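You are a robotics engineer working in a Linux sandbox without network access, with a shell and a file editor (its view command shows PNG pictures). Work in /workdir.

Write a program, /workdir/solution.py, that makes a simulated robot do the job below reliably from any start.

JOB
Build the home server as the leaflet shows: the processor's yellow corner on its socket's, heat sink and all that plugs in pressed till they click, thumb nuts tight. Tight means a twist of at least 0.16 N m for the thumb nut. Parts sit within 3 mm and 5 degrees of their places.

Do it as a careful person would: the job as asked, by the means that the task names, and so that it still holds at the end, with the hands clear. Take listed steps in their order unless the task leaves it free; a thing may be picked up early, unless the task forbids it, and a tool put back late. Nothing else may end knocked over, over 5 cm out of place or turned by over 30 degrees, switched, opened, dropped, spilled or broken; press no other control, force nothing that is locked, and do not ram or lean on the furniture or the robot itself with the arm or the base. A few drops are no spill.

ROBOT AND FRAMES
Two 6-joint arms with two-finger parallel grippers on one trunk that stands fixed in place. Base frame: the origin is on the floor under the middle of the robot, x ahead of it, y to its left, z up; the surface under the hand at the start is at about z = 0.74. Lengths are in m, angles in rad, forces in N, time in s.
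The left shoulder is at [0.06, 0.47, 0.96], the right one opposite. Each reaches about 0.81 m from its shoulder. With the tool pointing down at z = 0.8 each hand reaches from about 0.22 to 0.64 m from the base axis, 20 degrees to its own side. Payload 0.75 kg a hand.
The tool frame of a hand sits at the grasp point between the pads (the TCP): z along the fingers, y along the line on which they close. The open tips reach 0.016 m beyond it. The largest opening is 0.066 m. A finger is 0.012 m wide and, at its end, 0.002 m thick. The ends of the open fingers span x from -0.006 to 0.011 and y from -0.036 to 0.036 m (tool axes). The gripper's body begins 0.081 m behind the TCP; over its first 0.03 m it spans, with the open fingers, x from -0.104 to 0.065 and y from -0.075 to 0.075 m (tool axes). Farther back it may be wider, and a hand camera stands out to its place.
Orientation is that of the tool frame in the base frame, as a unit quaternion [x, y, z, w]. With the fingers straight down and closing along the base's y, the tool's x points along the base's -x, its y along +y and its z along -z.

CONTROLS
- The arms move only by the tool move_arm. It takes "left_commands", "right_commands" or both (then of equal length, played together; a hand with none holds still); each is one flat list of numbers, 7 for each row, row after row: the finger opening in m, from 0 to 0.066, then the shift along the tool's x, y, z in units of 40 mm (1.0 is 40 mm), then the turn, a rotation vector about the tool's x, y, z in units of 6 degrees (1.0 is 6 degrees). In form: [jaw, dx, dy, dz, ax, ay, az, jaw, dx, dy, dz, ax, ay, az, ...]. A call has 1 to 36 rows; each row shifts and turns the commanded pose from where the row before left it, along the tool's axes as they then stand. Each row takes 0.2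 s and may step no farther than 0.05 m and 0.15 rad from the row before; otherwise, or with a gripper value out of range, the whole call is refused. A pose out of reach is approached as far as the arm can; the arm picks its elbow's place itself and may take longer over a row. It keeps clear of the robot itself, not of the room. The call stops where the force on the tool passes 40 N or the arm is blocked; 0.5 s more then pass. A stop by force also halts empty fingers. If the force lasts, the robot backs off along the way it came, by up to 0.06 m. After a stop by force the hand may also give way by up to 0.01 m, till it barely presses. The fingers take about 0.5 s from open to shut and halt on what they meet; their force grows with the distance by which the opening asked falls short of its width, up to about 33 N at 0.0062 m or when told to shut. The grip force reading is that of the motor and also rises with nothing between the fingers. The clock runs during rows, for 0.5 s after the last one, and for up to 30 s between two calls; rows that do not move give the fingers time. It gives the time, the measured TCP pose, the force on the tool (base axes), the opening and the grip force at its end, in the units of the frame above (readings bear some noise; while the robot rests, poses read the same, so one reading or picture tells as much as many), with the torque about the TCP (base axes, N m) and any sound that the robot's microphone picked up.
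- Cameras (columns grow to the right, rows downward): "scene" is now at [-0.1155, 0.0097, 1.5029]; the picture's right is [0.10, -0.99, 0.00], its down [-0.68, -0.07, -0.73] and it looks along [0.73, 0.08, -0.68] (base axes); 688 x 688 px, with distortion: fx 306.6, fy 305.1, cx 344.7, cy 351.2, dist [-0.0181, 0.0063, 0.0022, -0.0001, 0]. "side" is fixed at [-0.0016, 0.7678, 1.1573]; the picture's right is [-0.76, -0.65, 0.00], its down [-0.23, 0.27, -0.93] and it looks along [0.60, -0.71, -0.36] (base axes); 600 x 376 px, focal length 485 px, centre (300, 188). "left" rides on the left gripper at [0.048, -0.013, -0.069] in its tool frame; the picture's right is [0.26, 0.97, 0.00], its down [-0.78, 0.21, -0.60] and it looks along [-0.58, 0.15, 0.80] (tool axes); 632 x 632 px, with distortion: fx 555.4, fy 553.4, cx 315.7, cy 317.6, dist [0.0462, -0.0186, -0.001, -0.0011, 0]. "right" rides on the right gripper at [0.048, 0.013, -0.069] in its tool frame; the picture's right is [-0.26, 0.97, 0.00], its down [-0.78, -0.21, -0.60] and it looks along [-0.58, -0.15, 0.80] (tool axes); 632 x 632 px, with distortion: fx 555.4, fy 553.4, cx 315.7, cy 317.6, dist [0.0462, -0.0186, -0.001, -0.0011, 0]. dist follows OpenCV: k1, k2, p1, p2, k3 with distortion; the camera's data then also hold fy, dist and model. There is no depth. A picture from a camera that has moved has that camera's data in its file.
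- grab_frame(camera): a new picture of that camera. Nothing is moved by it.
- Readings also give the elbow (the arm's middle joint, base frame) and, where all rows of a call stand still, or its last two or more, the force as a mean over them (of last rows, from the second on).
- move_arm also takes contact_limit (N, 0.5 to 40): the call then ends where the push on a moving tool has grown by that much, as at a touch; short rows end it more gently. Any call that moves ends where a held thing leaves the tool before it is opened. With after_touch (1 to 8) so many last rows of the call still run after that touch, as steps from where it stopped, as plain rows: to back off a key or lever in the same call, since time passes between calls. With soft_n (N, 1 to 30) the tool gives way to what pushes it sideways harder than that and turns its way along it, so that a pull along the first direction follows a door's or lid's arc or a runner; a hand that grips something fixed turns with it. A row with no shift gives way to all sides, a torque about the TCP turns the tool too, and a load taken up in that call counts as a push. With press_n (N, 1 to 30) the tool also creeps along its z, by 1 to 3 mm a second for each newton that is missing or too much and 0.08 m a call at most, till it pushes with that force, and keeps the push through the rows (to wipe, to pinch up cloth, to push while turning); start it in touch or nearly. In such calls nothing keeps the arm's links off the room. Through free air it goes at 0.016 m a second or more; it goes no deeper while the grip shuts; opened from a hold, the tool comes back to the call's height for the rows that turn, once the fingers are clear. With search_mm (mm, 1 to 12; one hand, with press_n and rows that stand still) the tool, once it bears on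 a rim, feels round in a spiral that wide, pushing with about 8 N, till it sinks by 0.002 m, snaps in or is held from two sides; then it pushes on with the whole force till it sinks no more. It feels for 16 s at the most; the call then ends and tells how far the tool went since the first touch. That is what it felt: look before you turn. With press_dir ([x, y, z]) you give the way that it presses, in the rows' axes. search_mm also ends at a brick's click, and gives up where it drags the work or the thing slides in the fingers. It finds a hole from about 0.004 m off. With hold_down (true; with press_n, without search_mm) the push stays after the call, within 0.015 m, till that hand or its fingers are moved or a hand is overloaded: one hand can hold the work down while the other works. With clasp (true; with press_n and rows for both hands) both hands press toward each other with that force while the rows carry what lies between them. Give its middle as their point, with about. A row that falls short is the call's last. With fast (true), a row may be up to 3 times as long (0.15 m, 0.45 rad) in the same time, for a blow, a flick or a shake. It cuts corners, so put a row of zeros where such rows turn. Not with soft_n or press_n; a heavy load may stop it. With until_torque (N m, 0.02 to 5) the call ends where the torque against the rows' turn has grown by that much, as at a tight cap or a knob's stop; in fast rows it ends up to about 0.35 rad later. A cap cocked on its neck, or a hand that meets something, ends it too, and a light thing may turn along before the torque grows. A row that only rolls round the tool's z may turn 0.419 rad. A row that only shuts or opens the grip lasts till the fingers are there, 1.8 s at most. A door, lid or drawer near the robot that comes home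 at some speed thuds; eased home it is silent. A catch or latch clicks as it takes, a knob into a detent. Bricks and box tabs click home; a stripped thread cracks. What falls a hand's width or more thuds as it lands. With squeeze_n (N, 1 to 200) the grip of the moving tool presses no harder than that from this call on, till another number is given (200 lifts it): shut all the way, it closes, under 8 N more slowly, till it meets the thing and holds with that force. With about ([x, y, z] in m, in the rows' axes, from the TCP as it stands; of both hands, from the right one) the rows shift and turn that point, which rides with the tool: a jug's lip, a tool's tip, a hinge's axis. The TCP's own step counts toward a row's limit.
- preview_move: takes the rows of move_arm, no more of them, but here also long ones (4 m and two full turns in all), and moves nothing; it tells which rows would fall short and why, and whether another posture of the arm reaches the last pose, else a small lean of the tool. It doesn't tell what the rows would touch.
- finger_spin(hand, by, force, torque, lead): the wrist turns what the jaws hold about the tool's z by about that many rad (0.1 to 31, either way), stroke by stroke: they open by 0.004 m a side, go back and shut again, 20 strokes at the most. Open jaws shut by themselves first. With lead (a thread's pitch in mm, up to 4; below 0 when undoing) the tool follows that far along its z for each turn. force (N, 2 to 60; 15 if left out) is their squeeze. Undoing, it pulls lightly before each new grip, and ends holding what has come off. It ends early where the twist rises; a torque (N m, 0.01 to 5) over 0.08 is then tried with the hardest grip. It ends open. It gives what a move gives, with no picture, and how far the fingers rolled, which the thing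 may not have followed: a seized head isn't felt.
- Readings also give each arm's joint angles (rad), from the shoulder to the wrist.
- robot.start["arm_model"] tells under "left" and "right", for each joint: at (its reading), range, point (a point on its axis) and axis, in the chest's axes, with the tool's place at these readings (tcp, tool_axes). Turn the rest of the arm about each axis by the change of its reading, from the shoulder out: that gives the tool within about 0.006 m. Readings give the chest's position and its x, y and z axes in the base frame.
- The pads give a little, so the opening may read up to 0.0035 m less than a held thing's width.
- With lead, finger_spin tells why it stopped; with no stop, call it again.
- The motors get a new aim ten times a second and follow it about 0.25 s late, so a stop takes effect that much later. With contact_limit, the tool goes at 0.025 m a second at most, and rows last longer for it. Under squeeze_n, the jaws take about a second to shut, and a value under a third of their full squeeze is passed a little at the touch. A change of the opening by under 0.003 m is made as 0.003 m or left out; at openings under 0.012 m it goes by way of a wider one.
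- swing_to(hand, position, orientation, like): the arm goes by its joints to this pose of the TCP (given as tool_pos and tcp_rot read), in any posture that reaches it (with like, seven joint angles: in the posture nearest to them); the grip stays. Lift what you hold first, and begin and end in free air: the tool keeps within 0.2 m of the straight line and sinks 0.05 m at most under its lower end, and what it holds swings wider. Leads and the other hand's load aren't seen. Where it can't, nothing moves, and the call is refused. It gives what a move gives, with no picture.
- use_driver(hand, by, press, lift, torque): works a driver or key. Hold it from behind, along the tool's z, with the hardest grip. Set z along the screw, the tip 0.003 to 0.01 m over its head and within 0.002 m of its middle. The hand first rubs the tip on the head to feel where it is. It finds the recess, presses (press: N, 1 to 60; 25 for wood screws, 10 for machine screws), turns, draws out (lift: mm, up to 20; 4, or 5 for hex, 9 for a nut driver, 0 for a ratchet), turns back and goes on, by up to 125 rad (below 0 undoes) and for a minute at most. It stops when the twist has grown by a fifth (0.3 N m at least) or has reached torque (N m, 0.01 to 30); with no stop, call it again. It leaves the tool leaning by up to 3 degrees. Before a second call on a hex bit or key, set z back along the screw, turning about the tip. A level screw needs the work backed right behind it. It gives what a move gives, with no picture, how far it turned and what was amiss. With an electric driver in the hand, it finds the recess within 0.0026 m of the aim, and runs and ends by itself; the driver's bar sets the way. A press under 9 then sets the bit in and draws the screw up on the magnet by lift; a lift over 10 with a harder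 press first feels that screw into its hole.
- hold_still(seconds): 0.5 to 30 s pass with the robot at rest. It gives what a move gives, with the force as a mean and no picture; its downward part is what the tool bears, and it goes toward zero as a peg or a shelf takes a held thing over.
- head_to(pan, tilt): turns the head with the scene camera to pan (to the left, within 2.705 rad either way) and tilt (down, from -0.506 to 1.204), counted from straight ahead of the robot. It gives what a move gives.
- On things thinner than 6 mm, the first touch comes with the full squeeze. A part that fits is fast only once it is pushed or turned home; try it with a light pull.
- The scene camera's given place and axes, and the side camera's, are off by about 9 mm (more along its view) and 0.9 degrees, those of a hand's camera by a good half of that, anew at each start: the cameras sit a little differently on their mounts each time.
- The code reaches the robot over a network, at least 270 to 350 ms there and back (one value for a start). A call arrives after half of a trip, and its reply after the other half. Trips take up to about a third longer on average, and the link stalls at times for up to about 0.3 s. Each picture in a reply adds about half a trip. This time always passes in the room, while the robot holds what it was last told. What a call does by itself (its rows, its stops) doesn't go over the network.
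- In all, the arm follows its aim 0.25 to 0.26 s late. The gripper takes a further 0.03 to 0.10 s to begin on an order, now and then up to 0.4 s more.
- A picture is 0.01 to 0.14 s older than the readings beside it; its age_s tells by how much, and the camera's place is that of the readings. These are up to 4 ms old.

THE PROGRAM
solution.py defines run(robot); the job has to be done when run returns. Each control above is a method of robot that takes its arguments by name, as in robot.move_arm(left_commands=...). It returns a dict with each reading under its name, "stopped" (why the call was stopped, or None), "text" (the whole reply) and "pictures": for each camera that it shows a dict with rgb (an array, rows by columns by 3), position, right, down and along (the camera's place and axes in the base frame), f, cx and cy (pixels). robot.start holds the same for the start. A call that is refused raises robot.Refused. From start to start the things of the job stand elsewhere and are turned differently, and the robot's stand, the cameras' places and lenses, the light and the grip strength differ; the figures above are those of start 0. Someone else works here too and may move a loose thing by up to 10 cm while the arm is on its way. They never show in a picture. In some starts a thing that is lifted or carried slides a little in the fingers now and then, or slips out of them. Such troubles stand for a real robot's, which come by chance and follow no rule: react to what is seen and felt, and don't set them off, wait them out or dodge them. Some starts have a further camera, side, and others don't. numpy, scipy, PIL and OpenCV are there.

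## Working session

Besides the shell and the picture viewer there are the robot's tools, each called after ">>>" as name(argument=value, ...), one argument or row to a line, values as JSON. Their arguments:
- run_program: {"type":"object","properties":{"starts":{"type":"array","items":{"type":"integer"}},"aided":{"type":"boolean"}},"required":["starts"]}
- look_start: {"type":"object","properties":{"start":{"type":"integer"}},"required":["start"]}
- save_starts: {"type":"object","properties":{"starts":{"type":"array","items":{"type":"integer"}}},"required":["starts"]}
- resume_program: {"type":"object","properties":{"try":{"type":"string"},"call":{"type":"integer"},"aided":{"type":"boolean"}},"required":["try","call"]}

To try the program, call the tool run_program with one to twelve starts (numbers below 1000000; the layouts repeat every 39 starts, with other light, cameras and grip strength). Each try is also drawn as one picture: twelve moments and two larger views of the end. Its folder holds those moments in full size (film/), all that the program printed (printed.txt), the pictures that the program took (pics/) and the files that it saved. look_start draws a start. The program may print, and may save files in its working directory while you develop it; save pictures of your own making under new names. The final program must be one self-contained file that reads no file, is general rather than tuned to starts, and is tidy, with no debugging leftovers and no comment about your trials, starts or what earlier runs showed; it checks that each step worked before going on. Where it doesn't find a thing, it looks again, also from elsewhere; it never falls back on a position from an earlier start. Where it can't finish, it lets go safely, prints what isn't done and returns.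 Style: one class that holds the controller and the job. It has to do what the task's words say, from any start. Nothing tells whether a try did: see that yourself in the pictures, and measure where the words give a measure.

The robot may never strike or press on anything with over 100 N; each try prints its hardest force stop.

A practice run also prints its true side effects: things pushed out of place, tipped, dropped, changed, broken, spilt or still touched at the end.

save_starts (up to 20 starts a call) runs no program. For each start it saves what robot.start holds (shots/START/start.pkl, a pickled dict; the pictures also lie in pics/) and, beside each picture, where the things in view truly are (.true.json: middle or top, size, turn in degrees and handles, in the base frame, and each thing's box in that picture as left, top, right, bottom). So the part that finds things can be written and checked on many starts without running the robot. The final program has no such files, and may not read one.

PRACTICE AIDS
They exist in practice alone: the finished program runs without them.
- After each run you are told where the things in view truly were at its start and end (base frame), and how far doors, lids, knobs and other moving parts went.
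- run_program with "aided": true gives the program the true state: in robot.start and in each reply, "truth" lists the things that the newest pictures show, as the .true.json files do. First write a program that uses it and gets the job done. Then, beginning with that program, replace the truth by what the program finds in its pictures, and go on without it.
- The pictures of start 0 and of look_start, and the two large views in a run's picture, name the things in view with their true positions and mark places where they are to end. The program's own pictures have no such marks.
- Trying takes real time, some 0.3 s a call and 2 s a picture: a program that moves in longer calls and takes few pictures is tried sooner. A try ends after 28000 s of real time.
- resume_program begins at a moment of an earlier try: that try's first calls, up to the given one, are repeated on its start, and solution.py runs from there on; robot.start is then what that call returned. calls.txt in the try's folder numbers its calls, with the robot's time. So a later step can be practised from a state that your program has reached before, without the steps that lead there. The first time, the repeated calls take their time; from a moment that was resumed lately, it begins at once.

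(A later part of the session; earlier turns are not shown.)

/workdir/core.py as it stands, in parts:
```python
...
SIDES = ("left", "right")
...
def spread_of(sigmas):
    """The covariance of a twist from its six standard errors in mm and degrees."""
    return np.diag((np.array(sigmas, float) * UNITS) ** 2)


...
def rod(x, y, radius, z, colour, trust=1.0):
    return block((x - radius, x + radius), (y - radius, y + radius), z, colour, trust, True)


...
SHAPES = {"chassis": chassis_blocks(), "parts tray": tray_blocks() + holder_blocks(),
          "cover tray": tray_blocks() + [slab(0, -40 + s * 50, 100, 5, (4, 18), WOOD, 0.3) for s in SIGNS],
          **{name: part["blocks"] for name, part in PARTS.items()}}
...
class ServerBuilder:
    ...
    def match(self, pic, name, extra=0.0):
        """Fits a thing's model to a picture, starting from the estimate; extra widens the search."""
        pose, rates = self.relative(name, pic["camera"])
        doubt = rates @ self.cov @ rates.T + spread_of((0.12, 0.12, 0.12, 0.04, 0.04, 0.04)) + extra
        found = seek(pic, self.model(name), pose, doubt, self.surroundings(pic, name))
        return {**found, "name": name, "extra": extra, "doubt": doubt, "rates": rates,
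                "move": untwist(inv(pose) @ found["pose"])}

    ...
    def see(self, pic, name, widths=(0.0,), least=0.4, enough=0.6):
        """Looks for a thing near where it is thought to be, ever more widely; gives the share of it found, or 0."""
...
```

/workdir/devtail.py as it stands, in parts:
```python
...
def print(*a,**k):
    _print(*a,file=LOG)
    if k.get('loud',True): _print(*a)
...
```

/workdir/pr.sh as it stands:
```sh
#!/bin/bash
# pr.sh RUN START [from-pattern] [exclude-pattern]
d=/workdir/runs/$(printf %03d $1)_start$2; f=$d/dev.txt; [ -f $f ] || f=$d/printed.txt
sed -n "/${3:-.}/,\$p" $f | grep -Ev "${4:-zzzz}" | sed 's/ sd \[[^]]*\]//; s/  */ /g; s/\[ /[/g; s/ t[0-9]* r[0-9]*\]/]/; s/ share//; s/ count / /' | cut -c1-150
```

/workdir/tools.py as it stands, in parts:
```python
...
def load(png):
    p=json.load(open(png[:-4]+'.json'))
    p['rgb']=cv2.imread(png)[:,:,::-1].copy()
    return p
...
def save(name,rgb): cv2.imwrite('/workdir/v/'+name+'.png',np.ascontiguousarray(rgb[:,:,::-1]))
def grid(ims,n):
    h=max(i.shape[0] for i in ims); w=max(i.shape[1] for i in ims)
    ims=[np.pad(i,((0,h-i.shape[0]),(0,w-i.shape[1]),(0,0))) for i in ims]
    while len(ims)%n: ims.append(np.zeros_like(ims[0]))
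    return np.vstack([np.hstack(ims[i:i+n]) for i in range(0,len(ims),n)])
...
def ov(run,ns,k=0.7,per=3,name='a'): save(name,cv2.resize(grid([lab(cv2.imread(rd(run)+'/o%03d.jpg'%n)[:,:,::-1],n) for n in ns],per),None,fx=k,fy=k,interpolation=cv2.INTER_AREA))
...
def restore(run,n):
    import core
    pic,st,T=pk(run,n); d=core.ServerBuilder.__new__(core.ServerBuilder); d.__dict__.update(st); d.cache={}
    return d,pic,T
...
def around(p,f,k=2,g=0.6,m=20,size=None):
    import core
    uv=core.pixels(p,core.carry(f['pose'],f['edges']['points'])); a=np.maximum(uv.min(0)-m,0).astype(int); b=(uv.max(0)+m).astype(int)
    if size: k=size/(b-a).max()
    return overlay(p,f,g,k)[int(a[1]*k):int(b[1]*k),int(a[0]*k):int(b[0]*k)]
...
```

View /workdir/runs/030_start21/film.png

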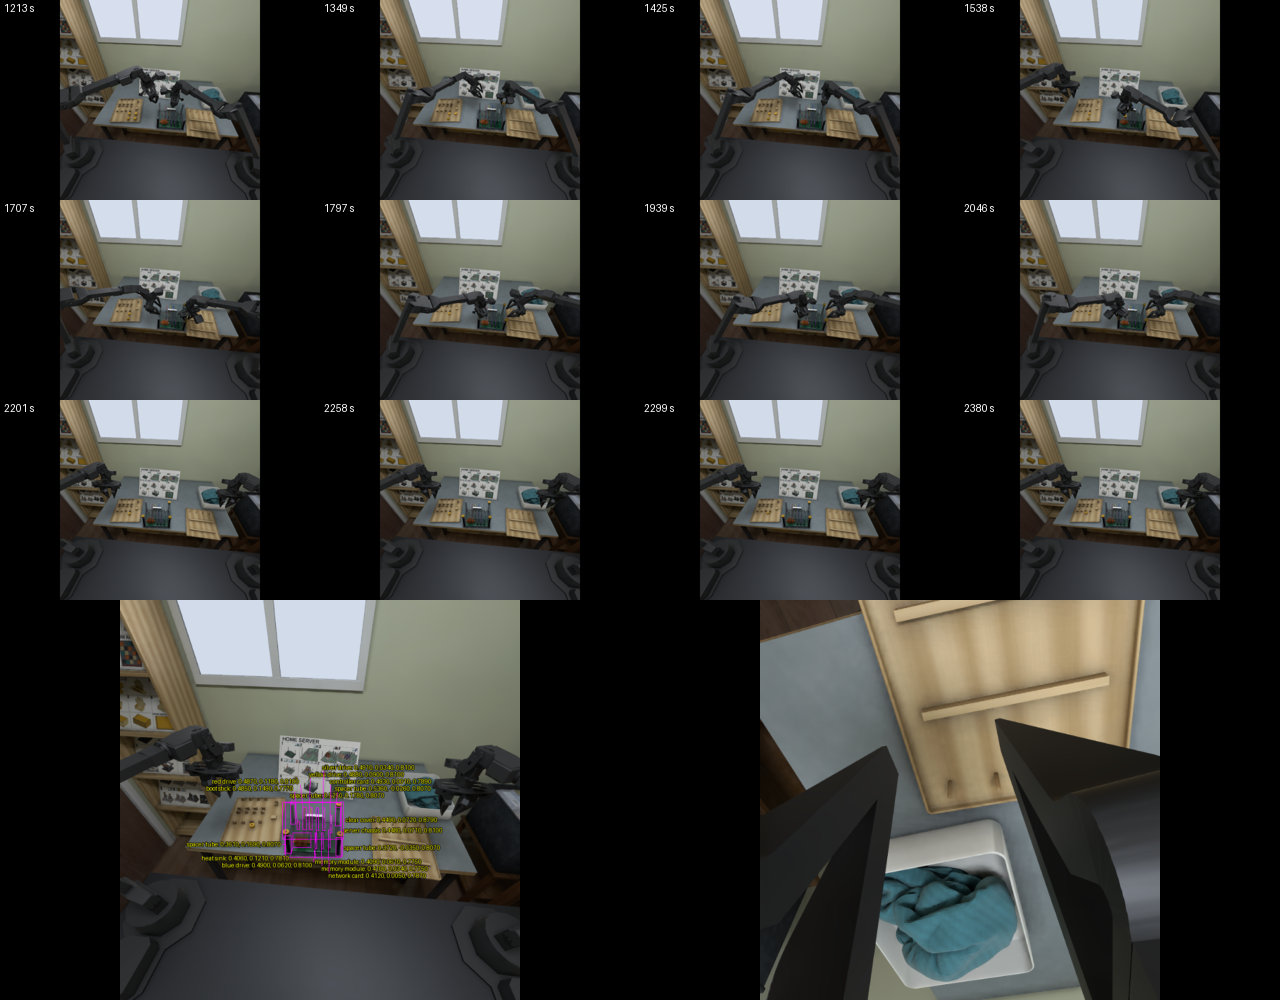

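```bash
cd /workdir && ./pr.sh 30 21 'MARK screw near left' 'pic .* (chassis|parts tray)|settle|haul' | head -120 | cut -c1-120; python3 - <<'E'
from tools import *
ov((30,21),[141,149,150,158,159,161],0.7)
E
```

```text
[823] MARK screw near left thumb nut
[824] roll jaw 34 to -2.80 q6 2.789 Mz -0.08 gap 32.6 
 !call 828 move_arm stopped in row 13 (left hand): the held thing left the tool; the commanded pose is now the measured 
[828] roll jaw 0 to 2.80 q6 -1.930 Mz -0.10 gap 0.0 stop
Trouble: the near left thumb nut is not on its post
[828] REGROUP near left thumb nut
[828] MARK regroup
[835] HUNT 162 chassis False 
[837] HUNT 163 chassis False 
[840] HUNT 164 chassis False 
[840] pic 164 left near left thumb nut 0.20 19 move [2.0 1.1 1.0 -0.8 0.3 0.4]
[840] pic 164 left near left thumb nut 0.83 83 move [19.6 11.0 0.3 -1.8 0.3 -2.7]
[840] MARK install near left thumb nut
[840] GRIP left near left thumb nut merit 0.91 [0.0 0.0 18.5] tilt 0
[842] pic 165 left near left thumb nut 0.61 56 move [0.2 2.1 -3.7 0.3 0.5 1.3]
[854] pic 167 left near left thumb nut 0.44 28 move [0.4 -0.7 -1.0 -0.0 -0.3 0.1]
[854] pic 167 left near left thumb nut 0.46 28 move [-0.6 -3.2 1.9 -3.4 0.9 0.4]
[855] pic 168 right near left thumb nut 0.18 10 move [-0.1 -0.5 0.8 0.0 -0.1 0.0]
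[855] pic 168 right near left thumb nut 0.56 15 move [-4.6 -9.0 3.2 0.1 -0.5 -0.6]
[860] pic 169 left near left thumb nut 0.06 4 move [0.2 0.4 -0.5 2.2 -1.2 0.3]
[860] pic 169 left near left thumb nut 0.48 30 move [4.0 7.0 -1.1 -3.1 2.0 0.6]
[861] pic 170 right near left thumb nut 0.16 7 move [0.3 0.3 -0.7 0.3 -0.1 -0.0]
[861] pic 170 right near left thumb nut 0.59 8 move [-5.5 -9.6 5.8 -10.8 6.6 0.5]
[861] pic 170 right near left thumb nut 0.48 9 move [-3.6 -6.4 0.1 6.9 -3.3 0.5]
[866] bear [0. 0. 0.] F [-5.5 6.8 12.2] [1.2 2.0 12.0 0.4 -0.7 0.0] gap 23.7
[867] bear [-0. -0. -4.] F [-2.3 2.5 12.6] [1.2 2.2 12.0 0.5 -0.5 -0.1] gap 23.7
[868] bear [2. 0. -4.] F [-1.9 1.3 10. ] [1.3 3.5 11.4 0.8 -0.5 0.4] gap 23.7
[871] pic 171 left near left thumb nut 0.42 27 move [0.8 3.4 -4.4 -4.7 3.4 0.4]
[871] pic 171 left near left thumb nut 0.70 46 move [-0.1 0.7 -2.1 -9.5 5.4 -1.2]
[872] pic 172 right near left thumb nut 0.32 21 move [-0.4 0.0 0.9 -0.2 -0.0 -0.0]
[872] pic 172 right near left thumb nut 0.34 24 move [0.2 0.6 1.6 -0.9 0.7 0.6]
[872] pic 172 right near left thumb nut 0.53 14 move [-3.8 -7.9 2.9 14.8 -9.1 0.2]
[877] pic 173 left near left thumb nut 0.08 5 move [0.5 1.0 1.0 -1.0 0.6 1.1]
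[877] pic 173 left near left thumb nut 0.62 40 move [3.2 6.6 -5.2 -15.2 9.0 -0.7]
[878] pic 174 right near left thumb nut 0.38 21 move [-0.3 0.0 0.5 -0.2 0.2 -0.0]
[878] pic 174 right near left thumb nut 0.42 23 move [-0.3 -0.1 0.9 -2.0 1.3 0.2]
[883] bear [0. 0. 0.] F [-8.8 11.7 7.8] [-0.4 -1.8 7.7 -0.4 1.4 0.2] gap 22.7
[884] bear [1.5 0. -3. ] F [-8.1 10.5 6.9] [-0.3 -1.8 7.6 -0.9 0.2 -0.1] gap 22.7
[886] roll jaw 0 to 2.80 q6 -2.773 Mz 0.12 gap 22.7 
[886] rolled -0.02100002987561812 [0.1 1.3 8.8 20.6 40.4 -151.2]
[887] bear [0. 0. 3.] F [-9.7 12.2 -2.5] [14.4 15.8 41.2 -0.1 3.0 -3.5] gap 22.7
[887] PULL after near left thumb nut 8.8 -> 41.2
[888] bear [-0. -0. -3.] F [-10.7 13.6 5.8] [-0.7 -1.8 8.7 -0.8 1.6 0.2] gap 22.7
[890] MARK screw near left thumb nut
[891] roll jaw 34 to -2.80 q6 2.796 Mz -0.12 gap 34.9 
 !call 895 move_arm stopped in row 5 (left hand): the torque grew by the amount asked; the commanded pose is now the mea
[895] roll jaw 0 to 2.80 q6 2.257 Mz -0.24 gap 22.4 stop
[896] roll jaw 34 to -0.50 q6 0.545 Mz 0.10 gap 34.2 
[901] roll jaw 34 to -0.30 q6 0.335 Mz 0.12 gap 34.2 
[902] roll jaw 0 to 0.02 q6 0.017 Mz 0.15 gap 23.7 
[902] TWIST 0.03 near left thumb nut
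[903] roll jaw 34 to -2.80 q6 2.815 Mz -0.06 gap 33.6 
[907] roll jaw 0 to 2.80 q6 -2.752 Mz 0.07 gap 22.7 
[908] roll jaw 34 to -2.80 q6 2.822 Mz -0.12 gap 33.9 
[912] roll jaw 0 to 2.80 q6 -2.758 Mz 0.13 gap 22.7 
[913] roll jaw 34 to -2.80 q6 2.820 Mz -0.09 gap 33.9 
[917] roll jaw 0 to 2.80 q6 -2.747 Mz 0.14 gap 22.7 
[918] roll jaw 34 to -2.80 q6 2.824 Mz -0.11 gap 33.9 
[922] roll jaw 0 to 2.80 q6 -2.756 Mz 0.08 gap 22.7 
[923] roll jaw 34 to -2.80 q6 2.824 Mz -0.07 gap 33.9 
[927] roll jaw 0 to 2.80 q6 -2.759 Mz 0.09 gap 22.7 
[928] roll jaw 34 to -2.80 q6 2.824 Mz -0.07 gap 33.9 
[932] roll jaw 0 to 2.80 q6 -2.756 Mz 0.16 gap 23.0 
[933] roll jaw 34 to -2.80 q6 2.822 Mz -0.10 gap 33.9 
 !call 937 move_arm stopped in row 24 (left hand): the torque grew by the amount asked; the commanded pose is now the me
[937] roll jaw 0 to 2.80 q6 -0.840 Mz -0.36 gap 22.7 stop
[938] roll jaw 34 to -0.50 q6 0.529 Mz -0.09 gap 33.9 
[943] roll jaw 34 to -0.30 q6 0.349 Mz 0.11 gap 33.9 
[944] roll jaw 0 to 0.02 q6 0.040 Mz 0.39 gap 24.0 
[944] TWIST 0.28 near left thumb nut
[947] pic 177 right near left thumb nut 0.63 65 move [0.0 -0.1 0.3 0.1 0.0 -0.0]
[947] SITS near left thumb nut True [0.0 -0.1 0.3 0.1 0.0 0.0]
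[947] MARK install far left thumb nut
[947] MARK shove chassis
[949] HOLD chassis 9 of 9 left [-104.0 82.0 55.9] tilt 55 right [103.9 -81.3 55.9] tilt 55 goal [444.0 80.0] -90.0
 !call 974 move_arm stopped in row 1 (left hand): the arm was blocked; the commanded pose is now the measured one
[981] TRAVEL risk 0.24
[983] POS chassis [445.0 73.5 740.8] yaw -86.9 tilt 0.0
[984] GRIP left far left thumb nut merit 0.90 [0.0 0.0 18.5] tilt 0
[986] pic 181 left far left thumb nut 0.19 15 move [-0.1 -0.1 -0.0 0.0 -0.0 -0.0]
[986] pic 181 left far left thumb nut 0.20 15 move [-0.1 0.0 0.1 -0.1 0.0 -1.0]
Trouble: the far left thumb nut is not where it was
[986] REGROUP far left thumb nut
[986] MARK regroup
[993] HUNT 183 chassis False 
[995] pic 184 left far left thumb nut 0.52 54 move [-0.1 0.1 0.0 0.0 0.0 -0.0]
[995] pic 184 left far left thumb nut 0.52 54 move [-0.2 0.1 0.1 0.1 -0.0 0.0]
[995] pic 184 left far left thumb nut 0.54 55 move [-0.6 -0.6 2.4 0.7 0.6 -0.0]
[995] pic 184 left far left thumb nut 0.55 56 move [-0.2 -1.3 3.5 -0.2 1.9 -0.9]
[995] HUNT 184 far left thumb nut False 
[995] pic 184 left far left thumb nut 0.52 54 move [-0.0 -0.0 0.0 0.0 0.0 -0.0]
[995] pic 184 left far left thumb nut 0.62 63 move [-2.2 -3.7 13.6 4.4 5.4 -1.0]
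[995] MARK install far left thumb nut
[995] GRIP left far left thumb nut merit 0.90 [0.0 0.0 18.5] tilt 0
[997] pic 185 left far left thumb nut 0.33 31 move [0.8 0.1 -2.6 -0.0 -0.5 0.0]
[997] pic 185 left far left thumb nut 0.34 32 move [1.0 0.2 -2.8 0.6 -1.2 3.4]
Trouble: the fingers missed the far left thumb nut
[1005] REGROUP far left thumb nut
[1005] MARK regroup
[1012] HUNT 187 chassis False 
[1014] pic 188 left far left thumb nut 0.62 64 move [0.0 0.2 -0.9 -0.3 0.2 0.0]
[1014] pic 188 left far left thumb nut 0.61 63 move [0.0 0.0 -0.1 0.0 -0.1 1.2]
[1014] pic 188 left far left thumb nut 0.20 21 move [-1.1 1.3 2.8 0.7 0.7 0.5]
[1014] pic 188 left far left thumb nut 0.22 22 move [-1.6 -0.0 2.9 -0.4 0.6 0.2]
[1014] HUNT 188 far left thumb nut False 
[1014] pic 188 left far left thumb nut 0.62 63 move [0.1 0.1 -0.4 -0.1 0.1 0.0]
[1014] pic 188 left far left thumb nut 0.62 64 move [-0.1 -0.2 0.1 -0.6 0.3 -0.8]
[1014] MARK install far left thumb nut
[1014] GRIP left far left thumb nut merit 0.90 [0.0 0.0 18.5] tilt 0
[1016] pic 189 left far left thumb nut 0.21 20 move [0.5 0.3 -1.3 -0.3 -0.4 0.0]
[1016] pic 189 left far left thumb nut 0.27 26 move [1.1 0.7 -3.6 -1.1 -1.3 0.9]
Trouble: the fingers missed the far left thumb nut
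[1024] REGROUP far left thumb nut
[1024] MARK regroup
[1031] HUNT 191 chassis False 
[1033] pic 192 left far left thumb nut 0.07 6 move [-0.2 -0.1 -0.2 0.0 -0.0 -0.0]
[1033] pic 192 left far left thumb nut 0.52 53 move [-14.6 10.3 0.0 -0.6 0.1 0.6]
[1033] pic 192 left far left thumb nut 0.52 53 move [0.3 1.1 -3.2 0.1 0.1 -0.0]
[1033] pic 192 left far left thumb nut 0.20 20 move [0.1 1.9 0.1 -0.1 0.2 -0.3]
[1033] pic 192 left far left thumb nut 0.21 21 move [0.5 1.4 1.2 0.7 -0.2 -0.3]
```

View /workdir/v/a.png

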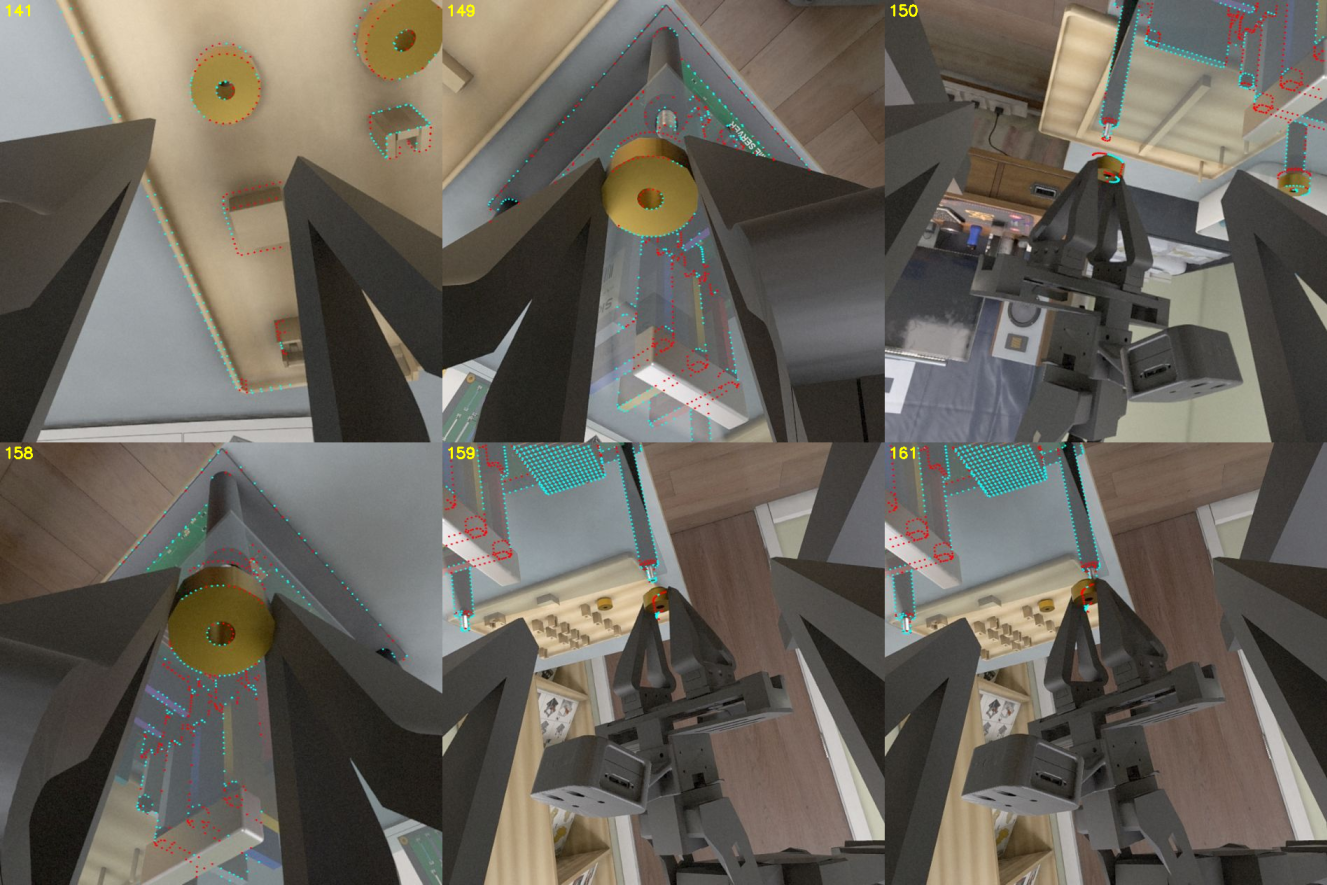

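```bash
cd /workdir && python3 - <<'E'
from tools import *
import core
from core import *
ims=[]
for n,name in ((141,'near right thumb nut'),(181,'far left thumb nut'),(147,'near right thumb nut'),(149,'near right thumb nut'),(158,'near left thumb nut'),(150,'near right thumb nut')):
    d,pic,T=restore((30,21),n); d.clicked=set()
    d.see(pic,d.parent[name] if d.parent[name] not in SIDES else 'chassis',[spread_of((1.5,1.5,0,0,0,.4))],0.3)
    f=d.match(pic,name); print(n,f['share'],f['count'])
    ims.append(around(pic,f,g=1,size=420,m=14))
save('a',grid(ims,3))
E
```

```text
141 0.35234991113294317 33.4732415576296
181 0.1944394043180222 15.457932643282765
147 0.7863684858694422 72.17304979643352
149 0.4890093787642146 30.074076793999197
158 0.42252079994790304 26.741952565100828
150 0.3443535124466084 21.56582235515208
```

View /workdir/v/a.png

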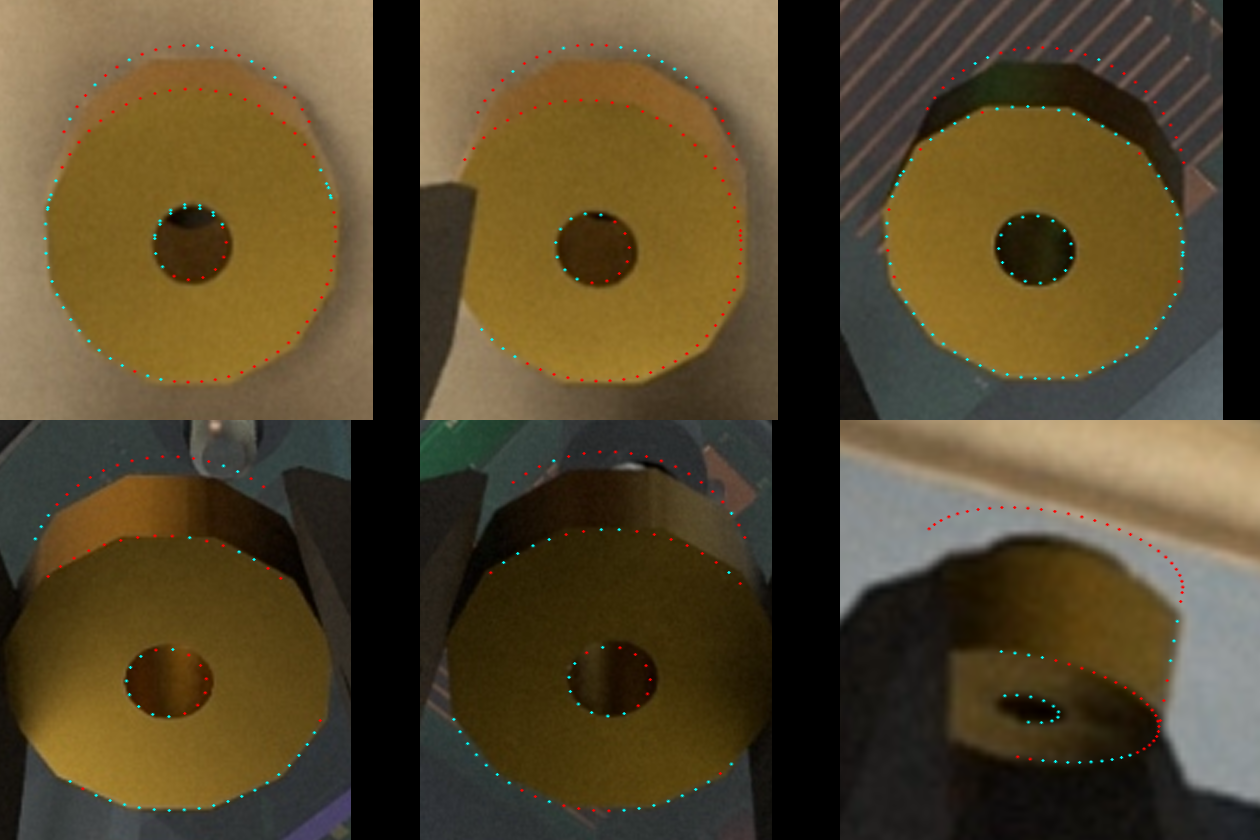

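```bash
cd /workdir && ./pr.sh 30 21 'MARK shove chassis' 'pic .* (chassis|parts tray)' | sed -n '1,200p' | grep -v 'haul right' | head -48 | cut -c1-130; python3 - <<'E'
import pickle
L=pickle.load(open('runs/030_start21/log.pkl','rb'))
for c in list(range(971,977))+list(range(1002,1006))+[1022,1023,1024]:
    k,a,r=L[c-576]; print(c,k,{x:(v if not isinstance(v,list) else (len(v)//7,round(v[0],3))) for x,v in a.items()},r['left_force'],r['left_tool_pos'],r['left_finger_gap'])
print(L[974-576][2]['text'][:300])
E
cat > t8.py <<'E'
from tools import *
import core, itertools
from core import *
S=[]
for n,name in ((131,'far right'),(141,'near right'),(156,'near left'),(181,'far left'),(147,'near right'),(133,'far right'),(135,'far right'),(149,'near right'),(158,'near left'),(146,'near right'),(132,'far right'),(144,'near right'),(184,'far left')):
    name+=' thumb nut'; d,pic,T=restore((30,21),n)
    d.see(pic,d.parent[name] if d.parent[name] not in SIDES else 'chassis',[spread_of((1.5,1.5,0,0,0,.4))],0.3); S.append((d,pic,name))
def test(R,z0,z1,h,shade=np.nan,show=False):
    out=[];ims=[]
    for d,pic,name in S:
        SHAPES[name]=[{**rod(0,0,R,(z0,z1),(170,135,35)),'shade':shade},rod(0,0,8,(0,z0),(100,70,20),0),rod(0,0,h,(z1-1,z1+.05),(60,38,10))]; d.cache={}
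        f=d.match(pic,name,spread_of((.7,.7,.2,.2,.2,.2))); out.append(f['share']); ims.append(around(pic,f,g=1,size=250,m=14))
    print(R,z0,z1,h,shade,np.round(out,2).tolist(),round(np.mean(out),3))
    if show: save('a',grid(ims,5))
for R in (12.0,12.15,12.3,12.45): test(R,4,14,3.35)
for z0 in (3,3.5,4.5,5): test(12.2,z0,14,3.35)
for z1 in (13.5,14.5): test(12.2,4,z1,3.35)
for h in (3.2,3.5): test(12.2,4,14,h)
test(12.2,4,14,3.35,0.62)
test(12.2,4,14,3.35,show=True)
E
python3 t8.py
```

```text
[947] MARK shove chassis
[949] HOLD chassis 9 of 9 left [-104.0 82.0 55.9] tilt 55 right [103.9 -81.3 55.9] tilt 55 goal [444.0 80.0] -90.0
[952] settle 1 [-10.9 -41.5 5.1 -1.0 2.0 -3.0] -> [-0.3 0.8 0.0 -0.1 0.8 -0.1]
[955] settle 2 [0.7 -1.4 1.4 -0.1 -0.0 -0.2] -> [0.1 -0.4 1.0 0.0 0.3 -0.0]
[959] settle 2 [1.3 21.1 -16.5 1.5 -2.0 -0.7] -> [0.9 0.4 0.9 -0.1 0.6 0.5]
[960] settle 0 [0.4 0.2 -0.9 -0.3 0.2 0.2] -> [0.4 0.2 -0.9 -0.3 0.2 0.2]
[962] haul left pull [0. 0.] F [-2.7 2.9 2.2] gap 13.4 at [518.2 45.4 787.9]
[963] haul left pull [-1.1 2.1] F [16.8 -13.7 -11.1] gap 13.4 at [514.9 54.6 788.2]
[964] haul left pull [-1.1 3.5] F [14.6 -13.5 -9.8] gap 13.1 at [513.1 70.4 788.1]
[965] haul left pull [0.1 3.4] F [12.5 -12.7 -9.2] gap 13.4 at [514.7 90.6 788.2]
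[966] haul left pull [1. 3.5] F [9.8 -14.4 -6.9] gap 13.1 at [516.2 107.1 788.6]
[967] haul left pull [1.9 3.7] F [12. -15.9 -11.2] gap 13.4 at [517.8 124.3 788.5]
[968] haul left pull [2.7 3.9] F [8.1 -14.9 -9. ] gap 13.4 at [518.9 140.9 788.6]
[969] haul left pull [2.9 4.8] F [7.6 -16.1 -9.5] gap 13.4 at [520.2 156.1 788.7]
[970] haul left pull [3.3 5.5] F [9.3 -17.6 -8.8] gap 13.4 at [521.4 173.5 788.6]
[971] haul left pull [4.3 5.6] F [-18.5 -11.3 3.6] gap 13.4 at [521.0 174.7 788.6]
[972] haul left pull [5.3 5.8] F [-19.1 -11.6 3.9] gap 13.4 at [521.2 174.8 788.6]
[973] haul left pull [6.3 5.9] F [-14. -12.4 3.7] gap 13.4 at [521.3 174.9 788.6]
 !call 974 move_arm stopped in row 1 (left hand): the arm was blocked; the commanded pose is now the measured one
[981] TRAVEL risk 0.24
[983] POS chassis [445.0 73.5 740.8] yaw -86.9 tilt 0.0
[984] GRIP left far left thumb nut merit 0.90 [0.0 0.0 18.5] tilt 0
[986] pic 181 left far left thumb nut 0.19 15 move [-0.1 -0.1 -0.0 0.0 -0.0 -0.0]
[986] pic 181 left far left thumb nut 0.20 15 move [-0.1 0.0 0.1 -0.1 0.0 -1.0]
Trouble: the far left thumb nut is not where it was
[986] REGROUP far left thumb nut
[986] MARK regroup
[993] HUNT 183 chassis False 
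[995] pic 184 left far left thumb nut 0.52 54 move [-0.1 0.1 0.0 0.0 0.0 -0.0]
[995] pic 184 left far left thumb nut 0.52 54 move [-0.2 0.1 0.1 0.1 -0.0 0.0]
[995] pic 184 left far left thumb nut 0.54 55 move [-0.6 -0.6 2.4 0.7 0.6 -0.0]
[995] pic 184 left far left thumb nut 0.55 56 move [-0.2 -1.3 3.5 -0.2 1.9 -0.9]
[995] HUNT 184 far left thumb nut False 
[995] pic 184 left far left thumb nut 0.52 54 move [-0.0 -0.0 0.0 0.0 0.0 -0.0]
[995] pic 184 left far left thumb nut 0.62 63 move [-2.2 -3.7 13.6 4.4 5.4 -1.0]
[995] MARK install far left thumb nut
[995] GRIP left far left thumb nut merit 0.90 [0.0 0.0 18.5] tilt 0
[997] pic 185 left far left thumb nut 0.33 31 move [0.8 0.1 -2.6 -0.0 -0.5 0.0]
[997] pic 185 left far left thumb nut 0.34 32 move [1.0 0.2 -2.8 0.6 -1.2 3.4]
[998] settle 1 [1.5 -2.4 -24.2 -0.4 -0.2 -0.6] -> [-0.8 -0.3 -2.3 -0.2 -0.5 -0.2]
[1003] settle 4 [2.6 -2.2 0.5 -0.2 -0.7 -0.2] -> [-0.7 -0.6 0.2 1.1 1.7 0.2]
Trouble: the fingers missed the far left thumb nut
[1005] REGROUP far left thumb nut
[1005] MARK regroup
[1012] HUNT 187 chassis False 
[1014] pic 188 left far left thumb nut 0.62 64 move [0.0 0.2 -0.9 -0.3 0.2 0.0]
[1014] pic 188 left far left thumb nut 0.61 63 move [0.0 0.0 -0.1 0.0 -0.1 1.2]
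[1014] pic 188 left far left thumb nut 0.20 21 move [-1.1 1.3 2.8 0.7 0.7 0.5]
971 move_arm {'left_commands': (2, 0.0), 'right_commands': (2, 0.0)} [-18.5, -11.3, 3.6] [0.5206, 0.1801, 0.791] 0.0134
972 move_arm {'left_commands': (1, 0.0), 'right_commands': (1, 0.0)} [-19.1, -11.6, 3.9] [0.5208, 0.1802, 0.791] 0.0134
973 move_arm {'left_commands': (1, 0.0), 'right_commands': (1, 0.0)} [-14.0, -12.4, 3.7] [0.5209, 0.1803, 0.791] 0.0134
974 move_arm {'left_commands': (1, 0.0), 'right_commands': (1, 0.0)} [-2.6, 0.3, 1.2] [0.5211, 0.1798, 0.7912] 0.0134
975 move_arm {'left_commands': (2, 0.0)} [-1.7, -0.9, 0.9] [0.5211, 0.1798, 0.7912] 0.0134
976 move_arm {'right_commands': (2, 0.0)} [-2.3, 0.1, 0.1] [0.5211, 0.1798, 0.7911] 0.0134
1002 move_arm {'left_commands': (3, 0.036)} [7.5, -3.4, -4.9] [0.472, 0.3284, 0.778] 0.0358
1003 move_arm {'left_commands': (3, 0.036)} [8.8, -4.8, -5.9] [0.4713, 0.3288, 0.7772] 0.0358
1004 move_arm {'left_commands': (1, 0.0)} [5.7, -2.6, -4.6] [0.4711, 0.3286, 0.7773] 0.0
1005 move_arm {'left_commands': (1, 0.036)} [2.5, -0.6, -4.5] [0.4703, 0.3293, 0.7774] 0.0358
1022 move_arm {'left_commands': (3, 0.036)} [-3.1, 0.5, 4.0] [0.4714, 0.3286, 0.774] 0.0358
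1023 move_arm {'left_commands': (1, 0.0)} [-0.8, -0.3, 3.7] [0.4722, 0.3278, 0.7746] 0.0
1024 move_arm {'left_commands': (1, 0.036)} [-3.1, 0.8, 3.1] [0.4717, 0.3275, 0.774] 0.0358
t: 2177.8
left_tool_pos: [0.5211, 0.1798, 0.7912]
left_tcp_rot: [0.622, 0.642, -0.321, 0.312]
left_force: [-2.6, 0.3, 1.2]
left_moment: [0.03, -0.11, 0.23]
left_finger_gap: 0.0134
left_grip_force: 32.2
left_joint angles: [0.276, 0.831, 0.0, 1.503, 1.22, 0.96, -2.1]
left_elbow: [0.312, 0.399, 1.1181]
12.0 4 14 3.35 nan [0.6, 0.54, 0.6, 0.42, 0.92, 0.68, 0.71, 0.91, 0.69, 0.68, 0.64, 0.61, 0.54] 0.658
12.15 4 14 3.35 nan [0.64, 0.56, 0.65, 0.47, 0.95, 0.84, 0.72, 0.87, 0.68, 0.65, 0.7, 0.63, 0.55] 0.686
12.3 4 14 3.35 nan [0.64, 0.57, 0.68, 0.45, 0.95, 0.89, 0.76, 0.92, 0.68, 0.68, 0.68, 0.64, 0.57] 0.701
12.45 4 14 3.35 nan [0.56, 0.51, 0.61, 0.47, 0.94, 0.88, 0.72, 0.92, 0.77, 0.69, 0.72, 0.65, 0.56] 0.691
12.2 3 14 3.35 nan [0.62, 0.54, 0.64, 0.43, 0.96, 0.84, 0.64, 0.83, 0.67, 0.6, 0.66, 0.64, 0.57] 0.665
12.2 3.5 14 3.35 nan [0.63, 0.55, 0.66, 0.47, 0.95, 0.85, 0.69, 0.87, 0.65, 0.68, 0.71, 0.64, 0.57] 0.686
12.2 4.5 14 3.35 nan [0.65, 0.56, 0.65, 0.46, 0.96, 0.87, 0.73, 0.91, 0.7, 0.68, 0.71, 0.63, 0.56] 0.697
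12.2 5 14 3.35 nan [0.65, 0.55, 0.64, 0.46, 0.94, 0.79, 0.77, 0.82, 0.64, 0.64, 0.67, 0.62, 0.54] 0.672
12.2 4 13.5 3.35 nan [0.65, 0.56, 0.66, 0.46, 0.94, 0.85, 0.73, 0.88, 0.65, 0.66, 0.68, 0.63, 0.56] 0.686
12.2 4 14.5 3.35 nan [0.63, 0.56, 0.68, 0.47, 0.95, 0.84, 0.68, 0.87, 0.65, 0.68, 0.72, 0.64, 0.57] 0.687
12.2 4 14 3.2 nan [0.64, 0.55, 0.65, 0.46, 0.95, 0.88, 0.74, 0.9, 0.7, 0.7, 0.73, 0.63, 0.56] 0.701
12.2 4 14 3.5 nan [0.63, 0.55, 0.64, 0.42, 0.95, 0.86, 0.65, 0.85, 0.6, 0.53, 0.56, 0.61, 0.54] 0.645
12.2 4 14 3.35 0.62 [0.45, 0.4, 0.45, 0.26, 0.86, 0.78, 0.63, 0.7, 0.55, 0.55, 0.57, 0.62, 0.53] 0.565
12.2 4 14 3.35 nan [0.65, 0.56, 0.65, 0.47, 0.95, 0.88, 0.74, 0.91, 0.68, 0.66, 0.7, 0.64, 0.56] 0.696
```

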